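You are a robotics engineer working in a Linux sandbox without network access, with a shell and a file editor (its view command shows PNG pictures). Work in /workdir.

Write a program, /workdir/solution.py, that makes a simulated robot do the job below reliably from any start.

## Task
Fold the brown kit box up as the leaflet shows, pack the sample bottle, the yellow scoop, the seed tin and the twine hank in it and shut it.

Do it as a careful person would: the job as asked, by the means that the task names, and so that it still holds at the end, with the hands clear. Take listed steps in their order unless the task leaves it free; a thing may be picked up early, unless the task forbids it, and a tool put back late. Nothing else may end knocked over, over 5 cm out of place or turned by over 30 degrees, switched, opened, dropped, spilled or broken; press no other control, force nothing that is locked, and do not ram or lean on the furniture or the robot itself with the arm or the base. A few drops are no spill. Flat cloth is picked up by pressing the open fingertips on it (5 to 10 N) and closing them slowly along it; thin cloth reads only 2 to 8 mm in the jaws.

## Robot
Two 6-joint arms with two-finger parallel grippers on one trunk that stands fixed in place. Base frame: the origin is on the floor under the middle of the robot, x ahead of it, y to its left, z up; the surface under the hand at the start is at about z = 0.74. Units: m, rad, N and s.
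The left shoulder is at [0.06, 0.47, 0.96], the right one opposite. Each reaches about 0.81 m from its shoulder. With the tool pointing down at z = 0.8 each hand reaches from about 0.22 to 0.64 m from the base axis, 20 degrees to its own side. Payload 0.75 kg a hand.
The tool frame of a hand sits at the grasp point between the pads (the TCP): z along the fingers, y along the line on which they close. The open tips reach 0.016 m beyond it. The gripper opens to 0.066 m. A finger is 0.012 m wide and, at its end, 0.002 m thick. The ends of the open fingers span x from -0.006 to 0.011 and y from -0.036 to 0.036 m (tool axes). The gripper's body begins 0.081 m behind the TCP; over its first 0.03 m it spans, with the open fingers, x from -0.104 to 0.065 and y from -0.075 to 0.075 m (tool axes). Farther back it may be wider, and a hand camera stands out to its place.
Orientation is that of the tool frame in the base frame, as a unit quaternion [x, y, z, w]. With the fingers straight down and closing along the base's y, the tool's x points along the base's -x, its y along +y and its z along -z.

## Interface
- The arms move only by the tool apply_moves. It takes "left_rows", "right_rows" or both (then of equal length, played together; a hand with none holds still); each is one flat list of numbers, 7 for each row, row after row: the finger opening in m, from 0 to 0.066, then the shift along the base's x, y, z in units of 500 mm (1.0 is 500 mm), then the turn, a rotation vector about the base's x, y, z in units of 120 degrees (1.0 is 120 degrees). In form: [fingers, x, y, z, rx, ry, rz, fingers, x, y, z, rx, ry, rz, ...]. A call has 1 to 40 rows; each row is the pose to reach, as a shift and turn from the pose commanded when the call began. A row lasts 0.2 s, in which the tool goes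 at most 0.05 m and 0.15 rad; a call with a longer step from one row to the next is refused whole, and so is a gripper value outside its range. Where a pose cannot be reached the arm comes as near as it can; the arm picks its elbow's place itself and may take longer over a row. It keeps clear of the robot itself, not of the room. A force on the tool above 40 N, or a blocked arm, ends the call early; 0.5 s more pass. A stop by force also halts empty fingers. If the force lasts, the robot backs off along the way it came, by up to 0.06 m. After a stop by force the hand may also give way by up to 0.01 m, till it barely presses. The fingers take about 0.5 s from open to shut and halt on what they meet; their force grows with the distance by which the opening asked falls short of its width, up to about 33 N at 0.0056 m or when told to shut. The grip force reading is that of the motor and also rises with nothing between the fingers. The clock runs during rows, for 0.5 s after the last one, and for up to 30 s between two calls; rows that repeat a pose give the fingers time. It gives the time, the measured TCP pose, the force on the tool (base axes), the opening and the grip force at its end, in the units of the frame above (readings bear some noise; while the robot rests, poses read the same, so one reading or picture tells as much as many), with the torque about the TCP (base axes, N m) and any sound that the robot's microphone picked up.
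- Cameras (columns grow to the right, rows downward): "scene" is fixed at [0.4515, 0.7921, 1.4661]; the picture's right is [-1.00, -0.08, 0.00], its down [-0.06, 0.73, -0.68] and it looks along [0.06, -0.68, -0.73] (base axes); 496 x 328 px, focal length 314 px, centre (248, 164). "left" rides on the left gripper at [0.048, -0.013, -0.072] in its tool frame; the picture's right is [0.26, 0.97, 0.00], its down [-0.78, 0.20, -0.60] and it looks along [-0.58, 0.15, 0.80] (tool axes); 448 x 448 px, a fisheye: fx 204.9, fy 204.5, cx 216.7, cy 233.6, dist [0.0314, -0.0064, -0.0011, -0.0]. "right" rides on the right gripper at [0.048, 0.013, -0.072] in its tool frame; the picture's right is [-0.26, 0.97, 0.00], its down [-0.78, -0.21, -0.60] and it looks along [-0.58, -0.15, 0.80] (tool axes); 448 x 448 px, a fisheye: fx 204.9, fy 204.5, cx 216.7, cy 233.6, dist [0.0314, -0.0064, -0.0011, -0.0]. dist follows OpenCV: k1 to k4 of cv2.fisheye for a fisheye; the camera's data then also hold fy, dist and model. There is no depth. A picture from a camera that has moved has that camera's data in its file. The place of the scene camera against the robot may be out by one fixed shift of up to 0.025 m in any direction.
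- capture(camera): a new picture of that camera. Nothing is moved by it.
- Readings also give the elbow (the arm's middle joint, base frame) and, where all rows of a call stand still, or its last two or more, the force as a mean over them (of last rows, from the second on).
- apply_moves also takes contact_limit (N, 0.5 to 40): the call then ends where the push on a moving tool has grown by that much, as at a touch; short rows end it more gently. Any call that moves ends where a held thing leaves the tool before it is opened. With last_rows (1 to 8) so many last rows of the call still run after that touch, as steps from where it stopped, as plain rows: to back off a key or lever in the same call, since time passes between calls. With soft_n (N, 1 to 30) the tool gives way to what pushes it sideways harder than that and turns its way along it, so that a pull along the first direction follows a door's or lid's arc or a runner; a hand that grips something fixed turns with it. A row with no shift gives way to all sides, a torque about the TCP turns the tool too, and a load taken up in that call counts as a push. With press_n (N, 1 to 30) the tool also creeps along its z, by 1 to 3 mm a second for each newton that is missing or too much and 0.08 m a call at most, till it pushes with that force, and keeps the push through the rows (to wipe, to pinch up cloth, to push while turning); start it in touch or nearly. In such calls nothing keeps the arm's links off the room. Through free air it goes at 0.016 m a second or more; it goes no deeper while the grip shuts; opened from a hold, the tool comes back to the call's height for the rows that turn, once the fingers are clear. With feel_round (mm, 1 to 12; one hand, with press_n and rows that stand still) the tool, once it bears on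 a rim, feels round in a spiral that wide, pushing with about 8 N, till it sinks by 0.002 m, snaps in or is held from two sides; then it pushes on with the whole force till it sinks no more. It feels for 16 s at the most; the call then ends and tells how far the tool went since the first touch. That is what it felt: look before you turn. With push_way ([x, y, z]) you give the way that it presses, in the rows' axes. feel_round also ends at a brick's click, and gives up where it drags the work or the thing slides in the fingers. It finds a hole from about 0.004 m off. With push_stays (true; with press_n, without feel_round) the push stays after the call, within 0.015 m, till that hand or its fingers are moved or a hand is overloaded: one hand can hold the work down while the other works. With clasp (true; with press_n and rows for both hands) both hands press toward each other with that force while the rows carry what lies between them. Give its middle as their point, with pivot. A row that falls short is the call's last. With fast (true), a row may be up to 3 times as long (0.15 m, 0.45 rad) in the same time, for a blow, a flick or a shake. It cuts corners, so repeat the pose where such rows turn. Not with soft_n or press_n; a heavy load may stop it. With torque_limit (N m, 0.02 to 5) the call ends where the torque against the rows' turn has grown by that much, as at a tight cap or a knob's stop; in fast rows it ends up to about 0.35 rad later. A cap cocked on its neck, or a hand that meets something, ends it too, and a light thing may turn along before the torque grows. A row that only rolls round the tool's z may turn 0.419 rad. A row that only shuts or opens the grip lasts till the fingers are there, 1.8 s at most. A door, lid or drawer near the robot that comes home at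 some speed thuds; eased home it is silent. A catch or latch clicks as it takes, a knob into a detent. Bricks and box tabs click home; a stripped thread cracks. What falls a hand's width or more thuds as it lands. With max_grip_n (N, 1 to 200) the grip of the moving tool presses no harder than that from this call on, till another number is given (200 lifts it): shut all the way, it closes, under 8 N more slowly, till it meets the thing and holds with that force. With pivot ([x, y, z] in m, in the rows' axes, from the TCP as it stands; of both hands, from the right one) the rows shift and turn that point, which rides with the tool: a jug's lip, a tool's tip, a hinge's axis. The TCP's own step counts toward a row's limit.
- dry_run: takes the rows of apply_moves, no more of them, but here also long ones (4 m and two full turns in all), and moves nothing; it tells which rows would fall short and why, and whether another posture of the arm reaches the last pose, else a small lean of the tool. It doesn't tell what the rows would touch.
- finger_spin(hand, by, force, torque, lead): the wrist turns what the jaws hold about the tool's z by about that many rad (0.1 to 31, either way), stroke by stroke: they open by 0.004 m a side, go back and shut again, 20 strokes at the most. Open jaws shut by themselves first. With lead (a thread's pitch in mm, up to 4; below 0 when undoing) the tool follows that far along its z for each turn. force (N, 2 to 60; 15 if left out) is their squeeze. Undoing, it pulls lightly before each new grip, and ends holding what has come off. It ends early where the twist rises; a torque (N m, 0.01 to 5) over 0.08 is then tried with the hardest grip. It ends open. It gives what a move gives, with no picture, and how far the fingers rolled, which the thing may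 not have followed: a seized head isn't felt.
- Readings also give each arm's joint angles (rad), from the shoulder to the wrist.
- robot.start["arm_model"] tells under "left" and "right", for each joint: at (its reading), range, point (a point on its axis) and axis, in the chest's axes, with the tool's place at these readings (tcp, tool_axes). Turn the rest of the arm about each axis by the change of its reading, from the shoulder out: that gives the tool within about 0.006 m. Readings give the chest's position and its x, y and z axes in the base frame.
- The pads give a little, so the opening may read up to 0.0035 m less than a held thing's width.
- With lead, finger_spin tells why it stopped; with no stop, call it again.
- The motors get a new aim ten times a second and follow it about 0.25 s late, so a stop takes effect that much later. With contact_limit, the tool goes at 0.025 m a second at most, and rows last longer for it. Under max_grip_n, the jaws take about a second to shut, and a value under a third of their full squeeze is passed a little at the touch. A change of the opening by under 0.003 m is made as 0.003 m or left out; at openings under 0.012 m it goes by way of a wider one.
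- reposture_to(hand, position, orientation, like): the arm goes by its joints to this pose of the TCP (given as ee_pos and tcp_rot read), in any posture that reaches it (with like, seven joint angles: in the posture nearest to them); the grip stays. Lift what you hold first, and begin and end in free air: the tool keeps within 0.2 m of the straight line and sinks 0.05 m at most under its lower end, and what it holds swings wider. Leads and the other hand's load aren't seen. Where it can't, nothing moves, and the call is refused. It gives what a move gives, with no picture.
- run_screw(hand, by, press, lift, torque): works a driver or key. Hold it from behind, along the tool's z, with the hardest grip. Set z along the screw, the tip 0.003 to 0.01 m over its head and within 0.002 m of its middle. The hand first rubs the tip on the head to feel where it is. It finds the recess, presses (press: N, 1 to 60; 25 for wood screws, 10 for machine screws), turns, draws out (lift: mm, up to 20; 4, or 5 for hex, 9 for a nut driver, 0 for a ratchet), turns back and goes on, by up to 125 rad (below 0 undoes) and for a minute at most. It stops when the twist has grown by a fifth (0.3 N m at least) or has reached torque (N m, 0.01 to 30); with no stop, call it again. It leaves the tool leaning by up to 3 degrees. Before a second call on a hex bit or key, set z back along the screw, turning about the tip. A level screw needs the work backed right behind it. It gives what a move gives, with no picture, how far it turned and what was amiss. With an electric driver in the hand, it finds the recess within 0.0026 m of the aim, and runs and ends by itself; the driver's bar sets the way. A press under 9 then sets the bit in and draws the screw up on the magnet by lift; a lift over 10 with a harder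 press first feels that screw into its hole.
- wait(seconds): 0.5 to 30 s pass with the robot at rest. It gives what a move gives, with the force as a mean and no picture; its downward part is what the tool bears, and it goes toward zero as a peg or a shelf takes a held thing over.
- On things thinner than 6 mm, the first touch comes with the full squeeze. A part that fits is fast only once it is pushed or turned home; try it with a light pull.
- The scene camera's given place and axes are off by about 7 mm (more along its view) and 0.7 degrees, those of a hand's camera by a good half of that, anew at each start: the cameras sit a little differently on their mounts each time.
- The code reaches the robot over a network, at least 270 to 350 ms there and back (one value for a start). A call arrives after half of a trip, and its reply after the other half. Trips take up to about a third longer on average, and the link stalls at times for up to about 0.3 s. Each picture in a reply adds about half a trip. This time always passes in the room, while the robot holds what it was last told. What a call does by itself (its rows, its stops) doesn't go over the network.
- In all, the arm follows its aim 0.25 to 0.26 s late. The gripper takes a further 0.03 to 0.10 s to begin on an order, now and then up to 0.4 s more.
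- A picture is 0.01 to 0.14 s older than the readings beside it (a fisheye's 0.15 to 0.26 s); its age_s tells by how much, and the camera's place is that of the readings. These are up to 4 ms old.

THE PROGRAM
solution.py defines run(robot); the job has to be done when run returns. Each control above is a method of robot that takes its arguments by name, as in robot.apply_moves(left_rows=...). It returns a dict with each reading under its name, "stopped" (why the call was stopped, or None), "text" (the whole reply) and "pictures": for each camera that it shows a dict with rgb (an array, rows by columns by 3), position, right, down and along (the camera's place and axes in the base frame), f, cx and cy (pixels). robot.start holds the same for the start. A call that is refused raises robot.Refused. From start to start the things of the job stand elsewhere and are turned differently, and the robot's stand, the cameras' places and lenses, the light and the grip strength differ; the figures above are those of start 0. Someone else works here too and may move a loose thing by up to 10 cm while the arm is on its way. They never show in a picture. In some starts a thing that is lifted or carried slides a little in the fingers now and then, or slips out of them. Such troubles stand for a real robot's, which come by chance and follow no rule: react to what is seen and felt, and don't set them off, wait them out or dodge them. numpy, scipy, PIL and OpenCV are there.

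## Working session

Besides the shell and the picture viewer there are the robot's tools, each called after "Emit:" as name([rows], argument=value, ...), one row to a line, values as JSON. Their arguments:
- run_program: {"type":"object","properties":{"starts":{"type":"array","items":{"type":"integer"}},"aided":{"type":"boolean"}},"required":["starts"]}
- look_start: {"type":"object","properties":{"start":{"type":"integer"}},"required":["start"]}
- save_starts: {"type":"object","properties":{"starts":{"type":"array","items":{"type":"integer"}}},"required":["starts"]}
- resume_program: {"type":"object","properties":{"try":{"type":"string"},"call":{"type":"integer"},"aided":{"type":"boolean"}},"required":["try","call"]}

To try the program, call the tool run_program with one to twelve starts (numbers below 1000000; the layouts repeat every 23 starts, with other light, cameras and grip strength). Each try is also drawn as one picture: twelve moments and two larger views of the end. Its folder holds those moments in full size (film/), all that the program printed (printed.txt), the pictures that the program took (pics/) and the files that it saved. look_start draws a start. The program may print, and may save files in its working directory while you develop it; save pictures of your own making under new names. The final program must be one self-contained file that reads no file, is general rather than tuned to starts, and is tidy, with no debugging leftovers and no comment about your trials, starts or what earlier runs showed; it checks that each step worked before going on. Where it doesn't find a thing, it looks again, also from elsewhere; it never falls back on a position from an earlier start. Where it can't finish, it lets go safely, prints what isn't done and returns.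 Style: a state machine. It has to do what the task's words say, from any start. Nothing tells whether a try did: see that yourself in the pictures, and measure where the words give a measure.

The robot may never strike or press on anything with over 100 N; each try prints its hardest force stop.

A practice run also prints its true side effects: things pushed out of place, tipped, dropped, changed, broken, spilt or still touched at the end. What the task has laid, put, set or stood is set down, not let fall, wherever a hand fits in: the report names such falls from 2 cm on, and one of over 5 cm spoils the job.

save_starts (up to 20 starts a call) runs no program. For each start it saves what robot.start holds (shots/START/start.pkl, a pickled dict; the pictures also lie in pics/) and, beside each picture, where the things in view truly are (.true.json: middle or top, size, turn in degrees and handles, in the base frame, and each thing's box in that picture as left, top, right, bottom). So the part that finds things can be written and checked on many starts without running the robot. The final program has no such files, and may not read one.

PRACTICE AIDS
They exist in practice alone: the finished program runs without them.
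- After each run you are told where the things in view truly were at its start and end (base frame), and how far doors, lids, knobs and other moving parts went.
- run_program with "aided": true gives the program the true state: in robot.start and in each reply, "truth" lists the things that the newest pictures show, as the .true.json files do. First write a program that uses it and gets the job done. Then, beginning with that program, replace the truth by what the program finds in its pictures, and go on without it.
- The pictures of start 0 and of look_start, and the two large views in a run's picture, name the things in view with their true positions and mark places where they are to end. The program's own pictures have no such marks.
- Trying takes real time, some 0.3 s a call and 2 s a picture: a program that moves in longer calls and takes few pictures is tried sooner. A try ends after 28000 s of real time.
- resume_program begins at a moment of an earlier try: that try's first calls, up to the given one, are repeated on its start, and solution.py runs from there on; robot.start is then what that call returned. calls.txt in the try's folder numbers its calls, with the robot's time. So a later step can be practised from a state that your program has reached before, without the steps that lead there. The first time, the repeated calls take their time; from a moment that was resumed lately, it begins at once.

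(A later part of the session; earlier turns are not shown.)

```bash
cd /workdir; cat src/d_fold.py
```

```text
# ------------------------------------------------------------------------------------------------ folding
SIDES, WINGS = ('right side', 'left side'), ('right wing', 'left wing')
FRONT_EARS, BACK_EARS = ('right front ear', 'left front ear'), ('right back ear', 'left back ear')

# A fold's crease and length; the squeeze, the inward push and the angle to bend it to, each for the first lift and
# for later ones; the angle that it should keep, and how far from the crease the fingertip presses at most.
Fold = namedtuple('Fold', 'hinge out length squeeze inward end keep far')
FOLDS = {'inner': Fold((0, -109.5), (0, -1), 46.5, (12, 9), (12, 8), (55, 60), 16, 20),
         'front': Fold((0, -66.5), (0, -1), 46, (11, 9), (11, 7), (42, 88), 35, 26),
         'flap': Fold((30, 232.5), (0, 1), 35, (14, 7), (13, 7), (46, 92), 36, 40),
         **{n: Fold(PANELS[n].hinge, PANELS[n].out, 43.5, (10.5, 6), (7, 6), (42, 140), 62, 26) for n in SIDES},
         **{n: Fold(PANELS[n].hinge, PANELS[n].out, 34.2, (11, 6), (7, 6), (42, 164), 85, 38) for n in WINGS}}


def bend(box, name):
    """A fold's angle; the inner wall's counts with that of the narrow wall top on which it hangs."""
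    return box[name] + (box['top'] if name == 'inner' else 0)


def kept(angle):
    """The angle that a crease springs back to."""
    return max(0, 0.58 * angle - 6.5)


def stepped(openings, last):
    """The jaws only make steps of over 3 mm, so an opening is kept till the next differs by that much."""
    out = []
    for opening in openings:
        last = opening if abs(opening - last) > 3.1 else last
        out.append(last)
    return out


def pinch_reach(cut):
    return [cut.aim((-u, z), tilt, gap) for u, z, tilt, gap in
            ((18, 60, 0, 66), (18, 3, -3, 66), (18, 3, 18, 58), (22, 3, 34, 48), (45, 3, 50, 28))]


def ease(cell, centres, yaws, name):
    """How well the left arm works at a fold, for boxes at these places: up to 1, and under 0 where it cannot."""
    fold, shoulder = FOLDS[name], complex(*cell.left.shoulder[:2])
    hinge, out = centres + spin(yaws) * complex(*fold.hinge), spin(yaws) * complex(*fold.out)
    edge, wrist, radius = hinge + out * (fold.length + 4), hinge - out * 170, abs(hinge - shoulder)
    across = np.degrees(abs(np.angle(out / (hinge - shoulder))))
    return np.min([(radius - 300) / 90, (560 - radius) / 70, (hinge.real - 310) / 20, (545 - hinge.imag) / 20,
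                   (across - 52) / 35, 0.3 + (165 - across) / 45, (edge.real - 305) / 15, (545 - edge.imag) / 15,
                   (575 - abs(wrist - shoulder)) / 70, (abs(wrist - shoulder) - 240) / 50, (wrist.real - 270) / 30,
                   (660 - wrist.real) / 30, np.ones_like(radius)], 0)


def arrange(cell, names):
    """Moves the box, if need be, to where one of these folds can be worked well, and tells which."""
    box = cell.box
    has_wall = max(box[side] for side in SIDES) > 60

    def margin(name, centre, yaw):
        cuts = (Section(*FOLDS[name][:2], facing, centre, yaw) for facing in (1, -1))
        return max(cell.left.margin(pinch_reach(cut)) for cut in cuts)

    x, y, turn = (a.ravel() for a in np.meshgrid(np.arange(330, 570, 10), np.arange(160, 530, 10),
                                                 np.arange(-175, 176, 5) if has_wall else 0))
    centres, yaws = np.r_[box.centre, x + 1j * y], box.yaw + np.r_[0, turn]
    eases = np.array([ease(cell, centres, yaws, name) for name in names])
    merit = eases.max(0) + 0.3 * (eases.min(0) > 0.6) - abs(yaws - box.yaw) / 600 - abs(centres - box.centre) / 1000
    merit[0] += 0.4 if has_wall or max(box[side] for side in SIDES) < 8 else 1
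    order = np.argsort(-merit)[:12000]
    order = order[(order == 0) | cell.has_room(centres[order], yaws[order])]
    for k in [*order[:150], *order[150:6000:15], 0]:
        name = names[eases[:, k].argmax()]
        if margin(name, centres[k], yaws[k]) < (0.14 if k else 0.06):
            continue
        if k and has_wall:
            plan = cell.plan_carry(centres[k], yaws[k])
            if plan is None:
                continue
            cell.carry(*plan)
        elif k:
            cell.drag(centres[k])
        return name
    raise Trouble('no place where the fold can be reached')


class Pinch:
    """Folds a panel up with the left hand: one fingertip presses on the card inside the crease, the other finger
    bites the panel's edge, and the hand rolls about the first."""
    Row = namedtuple('Row', 'angle tilt gap')
    FLAT = 9
    skews = {}  # for each fold, how much more the hand seems to be tilted than it is

    def __init__(self, cell, name):
        self.cell, self.hand, self.box, self.name, self.fold = cell, cell.left, cell.box, name, FOLDS[name]
        self.cut = cell.section(*self.fold[:2], pinch_reach)
        self.depth, self.tilt, self.skew, self.rows = 0, 0, self.skews.get(name.replace('front', 'inner'), 0), []

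    @property
    def angle(self):
        return bend(self.box, self.name)

    def outline(self, angle):
        """The panel's outer face; the front wall's includes the wall top."""
        links = [(43, angle), (7, angle + self.box['top'])] if self.name == 'front' else [(self.fold.length, angle)]
        joint, points = np.array([0, 1.5]), []
        for length, a in links:
            points += [joint + heading(a) * s + heading(a - 90) * 1.5 for s in np.linspace(0, length, int(length) + 2)]
            joint = joint + heading(a) * length
        return np.array(points)

    def room(self, far):
        return min(OPEN - 2.7 - self.outline(min(self.angle, 90))[:, 0].max(), far)

    def row(self, angle, tilt):
        face = self.outline(angle) + [self.depth, -3]
        touched = face @ heading(tilt + 90) > -0.3
        touched[-1] = True
        return self.Row(angle, tilt, (face @ heading(tilt))[touched].max())

    def lean(self, angle, bite):
        """The tilt at which the panel's edge lies so far up the outer finger."""
        edge = self.outline(min(angle, 110))[-1] + [self.depth, -3]
        tilt = bearing(edge) - math.degrees(math.asin(min(bite / np.linalg.norm(edge), 1))) + max(0, angle - 110) * 0.6
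        return min(tilt, 50, max(12, bearing(self.outline(angle)[-10] + [self.depth, -3])) if angle > 100 else 50)

    def aim(self, tilt, gap, z=3, **how):
        return self.cut.aim((-self.depth, z), tilt + self.skew, gap, **how)

    def level(self, gap):
        """The tilt at which the outer fingertip just clears the table while the inner one stands on the card."""
        return -math.degrees((THICK - 0.45) / gap)

    def hover(self, far):
        hand, box = self.hand, self.box

        def above():
            self.cut.follow(box)
            self.depth, height = self.room(far), max(25, self.outline(self.angle)[-1, 1] + 15)
            if self.name == 'front':
                edge = wall_point(box['front'], box['top'], box['inner'], 42)
                self.depth, height = min(self.depth, 58 - max(edge[0], 0)), max(edge[1] + 25, 70)
            return self.aim(0, OPEN, height)

        self.cell.approach(hand, above)
        way = [above(), self.aim(0, OPEN, 9 + 21 * sin(self.angle) * (self.name == 'front'))]
        self.depth = self.room(far)
        hand.go(*way, self.aim(0, OPEN, 8, rows=1 + 3 * (self.name == 'front')), speed=14)

    def land(self, far):
        self.cut.follow(self.box)
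        self.depth, self.tilt, self.rows = self.room(far), self.level(OPEN) + 1.2, []
        self.hand.go(self.aim(self.tilt, OPEN, 8), self.aim(self.tilt, OPEN), self.aim(self.tilt, OPEN, down=16, rows=2),
                     HOLD, speed=8)
        self.cell.look(self.hand)
        self.cut.follow(self.box)
        u, z = self.cut.tips(self.hand)[0]
        if abs(z - 3) > 6 or u > -5:
            raise Trouble('the fingertip missed the card')
        self.depth = -u
        self.anchor(OPEN)

    def anchor(self, gap):
        """Takes the inner fingertip's place as the pivot. Where it has drifted, it has taken the box along."""
        hand, cut, before = self.hand, self.cut, self.cut.origin
        tip = hand.fingertips()[::cut.facing][0]
        hand.displace(tip - hand.aim.p - hand.aim.R @ (TIPS - [0, cut.facing * gap / 2, 0]))
        cut.origin = tip + cut.out * self.depth - UP * THICK
        if self.rows and not self.cell.pin:
            self.box.moved(self.box.centre + complex(*(cut.origin - before)[:2]), self.box.yaw, 3)

    def rock(self, tip, span):
        """Stands on one fingertip, and tells how high that seems to be."""
        point = (-self.depth, THICK) if tip == INNER else (OPEN - self.depth, 0)
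        self.hand.go(self.cut.aim(point, self.skew + self.level(OPEN) - tip * span, OPEN, tip, down=14, rows=3), HOLD)
        return self.cut.tips(self.hand)[tip == OUTER][1], self.cut.tilt(self.hand)

    def feel_table(self):
        """Rocks from the card to the table: the heights at which the fingertips touch tell the hand's true tilt."""
        for span in (1.4,) if self.name in self.skews else (4, 1.2):
            rise, turn = np.subtract(self.rock(OUTER, span), self.rock(INNER, span))
            self.skew = self.skews[self.name] = math.degrees((rise + THICK) / (OPEN + 170 * math.radians(turn)))

    def bite(self):
        """Shuts on the edge of a panel that lies nearly flat, as low down as can be. Tells whether it has hold."""
        hand, fold, edge = self.hand, self.fold, self.outline(max(self.angle, 0))[:, 0].max()
        gap = min(self.depth + edge, OPEN - 3.1)
        if self.name != 'front':
            self.feel_table()
            hand.go(self.aim(self.level(gap), gap, down=21, inward=fold.inward[0], rows=2), HOLD)
            self.tilt = 2 * self.level(gap) + self.skew - self.cut.tilt(hand)
        hand.go(self.aim(self.tilt, gap, down=21, inward=fold.inward[0]), Aim(grip=gap - 9), HOLD, grip_n=fold.squeeze[0])
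        if hand.squeeze < 0.6 * fold.squeeze[0] or hand.gap - edge < 1:
            return False
        self.depth = hand.gap - edge + 1
        self.anchor(hand.gap + 1)
        return True

    def roll_up(self, start, angles):
        """Rolls through these angles, the jaws asked to shut further than the panel lets them."""
        fold, (first, bite, extra) = self.fold, start
        rows = [self.row(a, self.lean(a, bite + np.clip((a - 55) * 0.12, 0, max(0, 14 - bite)))
                         + extra * max(0, 1 - (a - first) / 70)) for a in angles]
        deep = first > self.FLAT
        grips = stepped([min(row.gap - (np.interp(row.angle, [65, 100], [6, 3]) if deep else 11), self.hand.aim.grip)
                         for row in rows], self.hand.aim.grip)
        downs = np.interp(angles, [20, 55, 90], [21, 18, 15])
        aims = [self.aim(row.tilt, row.gap, grip=grip, down=down, inward=np.interp(row.angle, [130, 160], [fold.inward[deep], 1.5]))
                for row, grip, down in zip(rows, grips, downs)]
        self.hand.go(aims[0], *([Aim(rows=3)] if deep and not self.rows else []), *aims[1:], grip_n=fold.squeeze[deep])
        self.rows += rows
        self.anchor(rows[-1].gap)

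    def lift(self):
        """Bends the panel as far as its bite allows: a flat one only so far that it can be taken deeper next time."""
        first = max(0, float(self.angle))
        bite = self.outline(first)[-1, 1]
        start = first, bite, max(self.tilt - self.lean(first, bite), -20) if first < 60 else 0
        end = self.fold.end[first > self.FLAT]
        angles = [first - 2.5 * (first > 12)]
        while angles[-1] < end:
            angles.append(min(end, angles[-1] + (2.5 if angles[-1] < min(first + 25, 50) else 4.5 if angles[-1] < 70 else 7)))
        for stage in np.split(angles[1:], np.searchsorted(angles[1:], [a for a in (22, 56, 85, 115) if first + 8 < a < end - 12])):
            self.roll_up(start, stage)
            if first <= self.FLAT and self.hand.squeeze < 3 and stage[-1] < end:
                self.rows = []
                break
        return first > self.FLAT

    def lower(self, again=False):
        """Lets the panel back slowly, for one that snaps back loses its fold; then opens."""
        tilt, gap = self.cut.tilt(self.hand) - self.skew, self.hand.gap
        rows = [row for row in self.rows if not self.hand.unsure or row.tilt < tilt - 1]
        rest = kept(rows[-1].angle) if rows else 0
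        rows = [row for row in rows[-2::-1] if row.angle > rest - 2]
        rows = [row for k, row in enumerate(rows) if row.angle > 70 or row.angle < rest + 8 or k % 2]
        grips = stepped([max(row.gap - 3, gap - 4) for row in rows], self.hand.aim.grip)
        way = [self.aim(row.tilt, row.gap, grip=grip, down=10, inward=np.clip((row.angle - rest) / 4, 0, 2.5))
               for row, grip in zip(rows, grips)]
        tilt, gap = rows[-1][1:] if rows else (tilt, gap)
        level = self.level(OPEN)
        self.box.doubt(self.name, 0 if rest < 70 else 10, max([self.angle + 5] + [kept(row.angle) + 20 for row in self.rows]))
        self.box.loosen([0, 1, 5], [4, 4, 2])
        try:
            self.hand.go(*way, self.aim(tilt, gap, grip=gap + 5, down=4, rows=2),
                         self.aim(max(level, tilt - 8), min(OPEN, gap + 16), 6, rows=2),
                         self.aim(level, OPEN, 8, rows=2), *([HOLD] if rest < 30 else []), grip_n=FULL_GRIP)
        except Stopped:
            if again:
                raise
            self.lower(again=True)

    def leave(self):
        height = self.outline(90)[-1, 1] + 18 + 42 * (self.name == 'front')
        self.hand.go(self.aim(0, OPEN, height), self.cut.aim((-55, height + 65), 0, OPEN, MIDDLE), HOLD, speed=35)
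        self.cell.look(self.hand)

    def fold_up(self):
        self.hover(self.fold.far)
        for _ in range(6):
            self.land(self.fold.far)
            if self.angle <= self.FLAT and not self.bite():
                gap = self.hand.gap
                self.hand.go(self.aim(self.tilt, gap, grip=gap + 3, rows=2), self.aim(self.tilt, gap, 9, grip=gap + 3),
                             self.aim(0, OPEN, 9, rows=2), grip_n=FULL_GRIP)
                continue
            try:
                done = self.lift()
            except Stopped:
                done = True
            self.lower()
            if done or self.hand.unsure:
                break
            self.cell.look(self.hand)
            if self.angle > self.fold.keep + 3:
                break
        self.leave()

    def press_flat(self, peak, hardest):
        """Bends a side wall right over and presses it down to this angle, so that it springs back only till upright.
        That takes a firm push near its edge, for its ears stand on the card and have to give way."""
        hand = self.hand
        self.hover(55)
        self.land(55)
        first, lever = self.angle, min(40, 0.82 * self.depth)

        def pressed(angle):
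            tip = heading(angle) * lever + heading(angle - 90) * 1.5 + [self.depth, -4]
            return self.Row(angle, bearing(tip), np.linalg.norm(tip))

        def follow(rows, downs, bear):
            grips = stepped([row.gap - 1.5 for row in rows[::-1]], 99)[::-1]
            hand.go(*(self.aim(row.tilt, row.gap, grip=grip, down=down, inward=(0.25 + 0.06 * bear) * down, bear=bear)
                      for row, grip, down in zip(rows, grips, np.linspace(*downs, len(rows)))), HOLD)
            self.rows += rows

        rows = [self.row(a, min(self.tilt + (a - first + 3) * 0.9, pressed(131).tilt)) for a in np.linspace(first - 3, 131, 12)]
        with suppress(Stopped):
            for part in (rows[:6], rows[6:]):
                follow(part, (14, 14), INNER)
                self.anchor(part[-1].gap)
            follow([pressed(a) for a in np.linspace(133, 146, 5)], (16, 24), 0)
            if lever > 39:
                follow([pressed(a) for a in np.linspace(148, peak, 7)], (25, hardest), 0.8)
        self.lower()
        for ear in ('front ear', 'back ear'):
            self.box.doubt(self.name.replace('side', ear), -55, 3)
        self.leave()

    def scoop(self, gap):
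        """Lifts the inner wall with the outer finger, till the other can stand on the front wall."""
        hand, cut = self.hand, self.cut

        def beyond(z):
            cut.follow(self.box)
            return cut.aim((self.outline(self.angle)[-1, 0] + 5, z), -25, gap, OUTER)

        self.cell.approach(hand, lambda: beyond(55))
        way = [beyond(55), beyond(6), cut.aim((9, 6), -25, gap, OUTER, inward=4, down=2, rows=7)]
        for inward in (4, 2.5, 1):
            self.box.doubt('inner', 15, 85)
            hand.go(*way, cut.aim((-20, 3), 0, gap, inward=inward, down=4, rows=4),
                    cut.aim((-20, 3), 0, gap, inward=inward, down=15, rows=2), HOLD)
            self.cell.look(hand)
            cut.follow(self.box)
            self.depth = -cut.tips(hand)[0][0]
            if self.depth < 27:
                break
            way = [cut.aim((-21, 5), 0, gap, inward=2, rows=2), cut.aim((-17, 6), 0, gap, rows=2)]
        if not 7 < self.depth < 38:
            raise Trouble('the fingertip missed the front wall')
        self.anchor(gap)

    def curl(self):
        """Creases the narrow wall top rather than the inner wall that hangs on it: the jaws squeeze that wall close to
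        its crease, and the hand rolls, which draws it upward while bending it over."""
        hand = self.hand
        self.scoop(42)
        tilts, gaps = np.linspace([0, self.depth + 6], [35, 0.8 * self.depth + 1.5], 10).T
        self.rows = [self.Row(90 + tilt, tilt, gap) for tilt, gap in zip(tilts, gaps)]
        self.box.doubts['inner'] = [{'top': 0.75 * whole, 'inner': 0.25 * whole} for whole in np.arange(25, 110, 3.5)]
        self.box.loosen([0, 1, 5], [4, 4, 2])
        hand.go(self.aim(0, 42, down=21, inward=6), self.aim(0, gaps[0] + 3, down=21, inward=7, rows=4), HOLD)
        self.anchor(gaps[0] + 3)
        hand.go(*(self.aim(tilt, gap, grip=grip, down=22, inward=13)
                  for tilt, gap, grip in zip(tilts, gaps, stepped(gaps[::-1] - 6, 99)[::-1])), HOLD, grip_n=25)
        self.anchor(gaps[-1])
        hand.go(*(self.aim(tilt, gap + 3, down=12, inward=3) for _, tilt, gap in self.rows[:0:-2]),
                self.aim(0, min(OPEN, self.depth + 40), down=6, rows=5), self.aim(0, OPEN, 8, rows=2), grip_n=FULL_GRIP)
        self.leave()


def turn_ear(cell, name):
    """Takes an ear of an upright side by its faces and turns it well past square, so that it stays square."""
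    hand, box = cell.left, cell.box
    sx, sy = np.sign(PANELS[name].hinge)
    first, side = box[name], box[PANELS[name].parent]

    def aim(angle, facing, grip, up=0, rows=1):
        along = np.array([-sx * sin(angle), sy * cos(angle), 0])
        lean = 38 / math.tan(math.radians(np.interp(angle, [min(first, 69), 70], [side, 89])))
        point = box.world(np.array([sx * (101.5 + lean), sy * 63.3, 29 + up]) + along * 35)
        return aim_at(point, tool_axes(facing * box.direction(along), -UP), grip=grip, rows=rows)

    def farthest(facing):
        angles = np.arange(first, 164, 4)
        margins = [hand.margin([aim(a, facing, 0) for a in np.linspace(first, end, 5)]) for end in angles]
        return max([-99] + [a for a, margin in zip(angles, margins) if margin > 0.05])

    facing = max((1, -1), key=farthest)
    end = min(163, farthest(facing) + 2)
    if end < first + 20:
        raise Trouble('the ear is out of the wrist\'s reach')
    hand.travel(aim(first, facing, 26, 35), cell.headroom())
    cell.look(hand)
    first, rest = box[name], kept(end) + 3.5
    hand.go(aim(first, facing, 26, 35), aim(first, facing, 26), aim(first, facing, 0, rows=2), Aim(rows=3), speed=16, grip_n=12)
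    if not 0.8 < hand.gap < 7:
        box.doubt(name, -55, 100)
        raise Trouble('the ear is not in the jaws')
    box.doubt(name, first, rest + 20)
    there, back = (np.linspace(a, b, int(abs(b - a) / 8) + 2) for a, b in ((first, end), (end, rest)))
    hand.go(*(aim(a, facing, 0) for a in there), HOLD, turn=0.14)
    hand.go(*(aim(a, facing, 0) for a in back), aim(rest, facing, 20, rows=3), aim(rest, facing, 20, 35), HOLD,
            turn=0.14, grip_n=FULL_GRIP)
    cell.look(hand)


def wall_point(front, top, inner, s):
    """A point on the inner wall's outer face, s from its crease, in the front wall's section."""
    whole = front + top + inner
    return [0, 1.5] + heading(front) * 43 + heading(front + top) * 7 + heading(whole) * s + heading(whole - 90) * 1.5


ROLLED = {'front': 89, 'top': 80, 'inner': 98}
LOCKED = {'front': 90, 'top': 85, 'inner': 94, **dict.fromkeys(SIDES + FRONT_EARS, 89.5)}


class RollOver:
    """Stands the front wall up with the outer fingertip, sweeps the inner wall over the ears with the other, and
    brings its tabs home."""

    def __init__(self, cell):
        self.cell, self.hand, self.box = cell, cell.left, cell.box
        self.cut = cell.section((0, -66.5), (0, -1), lambda cut: [
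            cut.aim(point, tilt, gap, OUTER) for point, tilt, gap in (((75, 85), -42, 40), ((3, 33), -42, 40), ((2, 5), 8, 10))])
        self.inward, self.down = 6, 6.5

    def aim(self, point, tilt, gap, bear=OUTER, more_in=0, more_down=0, **how):
        return self.cut.aim(point, tilt, gap, OUTER, inward=self.inward + more_in, down=self.down + more_down, bear=bear, **how)

    def trim(self, point, tilt, gap, bear=OUTER):
        """Corrects the pushes by how the wall stands and by the fingertip's height."""
        tip = self.cut.tips(self.hand)[1]
        self.inward += np.clip(0.45 * (87 - bearing(tip - [1.5, 1.5])), -3, 3)
        self.down += np.clip(0.6 * (tip[1] - point[1]), -4, 4)
        self.hand.go(self.aim(point, tilt, gap, bear))

    def sweep(self):
        hand, box, cut, aim = self.hand, self.box, self.cut, self.aim

        def touch():
            return wall_point(box['front'], box['top'], box['inner'], np.interp(bend(box, 'inner'), [62, 82], [24, 16]))

        def outside(clear, up):
            cut.follow(box)
            return cut.aim(touch() + [clear, up], -42, 40)

        self.cell.approach(hand, lambda: outside(12, 45))
        first, last = complex(*touch()), -26 + 60j
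        arc = [(first * (last / first) ** part, part) for part in np.linspace(0, 1, 8)[:-1]]
        hand.go(outside(12, 45), outside(12, 0))
        hand.go(*(cut.aim((p.real, p.imag), -42, 40, inward=1 + 4.5 * part, down=4 * part) for p, part in arc),
                aim((3, 33), -42, 40, 0, more_down=-2), aim((2.2, 34), -18, 38, 0), HOLD, speed=8)
        self.trim((2.2, 34), -18, 38, 0)
        self.inward, self.down = self.inward - 2, self.down + 2
        hand.go(aim((2.2, 31), -7, 34.5, -0.4), aim((2.2, 26), 0, 29, -0.6, rows=3), HOLD, speed=8)
        self.trim((2.2, 26), 0, 29, -0.6)

    def squeeze_home(self):
        """The tabs stand on the base short of their slots. A squeeze at the inner wall's foot pushes them along, while
        the hand rolls so that it also drags that wall upward."""
        hand, aim, point, clicks = self.hand, self.aim, (4.5, 10), self.cell.clicks
        self.inward -= 1
        hand.go(aim(point, 8, 30, -0.6, rows=4), HOLD, speed=8)
        self.down += np.clip(0.6 * (self.cut.tips(hand)[1][1] - point[1]), -4, 4)
        hand.go(aim(point, 8, 27, -0.6, -2, grip=22, rows=2), aim(point, 8, 25, -0.6, -3, grip=0, rows=2),
                aim((1.5, 10), -2, 12, -0.6, -6, -4, grip=0, rows=5), HOLD, grip_n=FULL_GRIP)
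        for _ in range(3):
            gap = hand.gap
            if self.cell.clicks > clicks:
                break
            if gap < 13:
                return hand.go(aim((3, 10), 6, gap, -0.6, -2, grip=0, rows=4), HOLD)
            hand.go(aim((1.5, 10), -2, gap, -0.6, -3, -3, grip=gap - 2, rows=2), aim(point, 7, gap, -0.6, -3, grip=gap - 2, rows=3),
                    aim(point, 7, gap, -0.6, -4, grip=0, rows=2), aim((1.5, 10), -2, 10, -0.6, -7, -4, grip=0, rows=4), HOLD)

    def roll(self):
        hand, box, clicks = self.hand, self.box, self.cell.clicks
        try:
            self.sweep()
            self.squeeze_home()
            p, R = hand.pose()
            hand.go(Aim(p, R, 30, 4), Aim(p + UP * 6 + self.cut.out * 6, R, OPEN, 3))
        finally:
            box.doubt('inner', 45, 130)
            sprung = [dict(choice, front=a) for choice in box.doubts['inner'][::3] for a in (38, 46, 54, 62)]
            box.doubts = {'front': [ROLLED] + sprung * (self.cell.clicks == clicks)}
            box.loosen([0, 1, 5], [5, 5, 2])
        hand.travel(self.cut.aim((-15, 110), 0, OPEN, MIDDLE), self.cell.headroom())
        self.cell.look(hand)


def press_ridge(cell):
    """Presses on the rolled front wall till its tabs click."""
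    hand, box, clicks = cell.left, cell.box, cell.clicks
    cut = cell.section((0, -63), (1, 0), lambda cut: [cut.aim((0, 46), 0, OPEN, MIDDLE)])

    def on(z, **how):
        cut.follow(box)
        return cut.aim((0, z), 0, OPEN, MIDDLE, **how)

    cell.approach(hand, lambda: on(85))
    hand.go(on(60), on(47, down=4), speed=10)
    with suppress(Stopped):
        for down in (12, 20, 27):
            if cell.clicks == clicks:
                hand.go(on(46, down=down, rows=2), HOLD)
    hand.go(on(48, rows=3), on(90), HOLD)
    cell.look(hand)
```

```bash
cd /workdir; n=$(grep -n "turn_ear left front ear" runs/084_start60/det.txt | cut -d: -f1); sed -n "$n,$((n+75))p" runs/084_start60/det.txt | cut -c1-150
```

```text
turn_ear left front ear c132 t282+24 lfe=84 
   c140 hover l 1,-93,24 1,-159,24 e2 F6/4 g66.0/66/0 
 #36 hover  443,348,155 d-3,4,-0 t0 0.1s
   c142 hover l 1,-93,7 1,-159,7 e2 F6/5 g66.0/66/0 
   c143 land l -0,-93,2.4 -0,-159,1.4 e1 F16/16 g66.0/66/0 
 #37 land  441,349,155 d-5,5,-0 t0 0.1s
   c145 rock l -3,-95,6 -4,-160,-0.4 e1 F19/18 g65.4/66/0 
   c146 rock l -3,-94,2.2 -3,-160,4.1 e0 F18/18 g66.0/66/0 
   c147 rock l -3,-94,2.5 -3,-160,-0.6 e0 F15/15 g66.0/66/0 
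   c148 rock l -3,-94,2.2 -3,-160,1.5 e0 F16/14 g66.0/66/0 
   c149 bite l -3,-94,2.0 -3,-156,-0.1 e0 F24/22 g62.0/62/0 
   c150 bite l -3,-94,2.0 -3,-155,-0.4 e0 F24/22 g61.7/53/10 
   c151 roll_up l -3,-94,2.3 -3,-153,15 e1 F24/13 g60.5/53/9 T10 I10
   c152 roll_up l -3,-93,3.3 -4,-137,38 e1 F28/25 g55.5/47/10 T40 I15
   c153 lower l -4,-93,9 -5,-159,6 e1 F13/3 g65.7/66/0 T17 I1
 #38 fold_up  441,349,154 d-4,6,-1 t0 T=17(-6) 0.3s
   c155 land l 2,-90,1.5 1,-156,0.3 e2 F18/18 g66.0/66/1 
 #39 land  441,349,154 d-4,6,-1 t0 0.1s
   c157 roll_up l 1,-90,2.8 1,-139,28 e1 F26/24 g55.2/51/8 T48 I13
   c158 lower l -1,-91,10 -1,-157,8 e4 F8/-6 g66.0/66/0 T21 I1
   c159 leave l 1,-22,131 1,-88,131 e1 F12/-3 g66.0/66/0 
 #40 leave  443,347,155 d-2,4,-0 t0 T=21(-7) 0.4s
fold_up inner psi67 r428 c139 t306+43 T=21(-7) 
   c161 scoop l 1,-120,70 1,-157,53 e3 F13/2 g41.5/42/0 
 #41 scoop  444,347,155 d-1,4,-0 t0 T=21(-6) 0.1s
   c163 scoop l -0,-86,2.6 0,-128,2.1 e3 F15/15 g42.2/42/1 T52 I11
 #42 scoop  444,346,155 d-1,3,-0 t0 T=52(-13) I=11(+10) 0.3s
   c165 curl l -0,-87,1.9 0,-119,1.8 e0 F21/19 g31.6/31/0 T65
  ! stopped in row 12 (left hand): the held thing left the tool; the commanded pose is now the
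   c167 press_again r -17,248,6 12,248,6 e2 F25/25 g29.5/30/0 T122 I4
   c168 curl l 1,-91,2.2 1,-101,10 e2 F30/24 g12.7/13/0 T133
   c169 curl l 1,-90,3.3 1,-156,3.2 e4 F8/-8 g66.0/66/0 T72 I1
   c170 leave l 1,-25,129 1,-91,128 e2 F14/-4 g66.0/66/0 
 #43 leave  444,346,155 d-1,2,-0 t0 T=72(+9) I=1(+25) 0.5s
curl inner c160 t349+25 T=72(+9) 
   c172 hover l 2,-24,130 2,-90,129 e2 F14/-4 g66.0/66/0 
   c174 hover l -4,-49,84 -4,-115,84 e10 F6/5 g66.0/66/0 
 #44 hover  444,346,155 d-1,2,-0 t0 T=72(+7) I=1(+23) 0.1s
   c176 hover l 3,-48,8 3,-114,8 e3 F10/9 g66.0/66/0 T39 I-0
   c177 land l 2,-51,3.2 3,-117,2.7 e3 F26/26 g66.0/66/0 T1
 #45 land  444,346,155 d-1,2,0 t0 T=1(+78) I=-0(+25) 0.1s
   c179 bite l 2,-55,2.9 2,-117,2.8 e4 F29/24 g62.3/51/8 
   c180 roll_up l 2,-55,3.0 2,-104,14 e5 F21/14 g49.9/51/0 T24
   c181 lower l 2,-56,7 2,-122,4.9 e1 F13/6 g66.0/66/0 T9
 #46 fold_up  447,344,155 d2,-0,-0 t0 T=9(+71) I=-0(+26) 0.6s
   c183 land l 2,-53,3.9 2,-119,3.5 e5 F23/23 g66.0/66/0 T1
 #47 land  446,344,155 d1,0,-0 t0 T=1(+78) I=-0(+24) 0.1s
   c185 bite l 3,-57,3.7 2,-119,3.6 e5 F26/22 g61.4/51/9 
   c186 roll_up l 3,-58,3.9 3,-108,15 e4 F20/15 g51.5/51/0 T22
   c187 lower l 4,-59,8 4,-125,5 e2 F13/4 g66.0/66/0 T6
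 #48 fold_up  447,344,155 d2,0,-0 t0 T=6(+73) I=-1(+24) 0.1s
   c189 land l 2,-53,4.1 3,-119,3.7 e5 F25/22 g66.0/66/0 T1
 #49 land  446,344,155 d1,0,-0 t0 T=1(+79) I=-0(+25) 0.1s
   c191 bite l 3,-60,3.8 3,-119,3.8 e7 F31/27 g59.2/50/7 
   c192 roll_up l 3,-61,4.1 3,-108,15 e4 F20/14 g47.4/50/0 T21
   c193 lower l 4,-62,8 4,-128,5 e2 F11/4 g66.0/66/0 T4
 #50 fold_up  447,344,155 d2,-0,-0 t0 T=4(+75) I=-1(+25) 0.1s
   c195 land l 2,-54,4.8 3,-120,4.3 e6 F25/23 g66.0/66/0 T1
 #51 land  447,344,155 d2,-0,-0 t0 T=1(+78) I=-0(+24) 0.1s
   c197 bite l 3,-57,4.3 3,-119,4.3 e5 F32/27 g62.0/49/8 
   c198 roll_up l 3,-58,4.3 3,-105,15 e6 F22/16 g47.4/49/0 T21
   c199 lower l 3,-58,8 3,-124,6 e1 F12/5 g66.0/66/0 T6
 #52 fold_up  447,344,155 d2,-0,-0 t0 T=6(+74) I=-1(+26) 0.5s
   c201 land l 2,-53,4.6 2,-119,4.0 e5 F22/21 g66.0/66/0 T1
 #53 land  447,344,155 d2,-0,-0 t0 T=1(+79) I=-0(+25) 0.2s
   c203 bite l 3,-57,4.0 2,-118,3.7 e5 F26/21 g61.1/50/8 
   c204 roll_up l 2,-58,3.9 3,-105,15 e5 F23/17 g48.7/50/0 T21
   c205 lower l 3,-59,8 2,-124,6 e1 F11/6 g64.8/66/0 T7
 #54 fold_up  448,344,155 d3,-0,-0 t0 T=7(+74) I=-0(+25) 0.4s
   c207 land l 2,-55,4.9 3,-120,4.5 e7 F22/22 g65.1/66/1 T1
 #55 land  448,344,155 d3,-0,-0 t0 T=1(+79) I=-0(+25) 0.3s
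   c209 bite l 3,-58,4.5 3,-120,4.5 e5 F26/22 g61.7/48/9 
   c210 roll_up l 3,-59,4.5 3,-106,15 e5 F20/15 g48.7/48/0 T21
   c211 lower l 5,-59,8 5,-124,6 e2 F15/5 g64.8/66/0 T5
 #56 fold_up  448,343,155 d3,-1,-0 t0 T=5(+76) I=-1(+25) rs=90(-7) 0.4s
   c213 leave l 2,10,171 2,-55,171 e3 F8/-4 g64.8/66/0 
```

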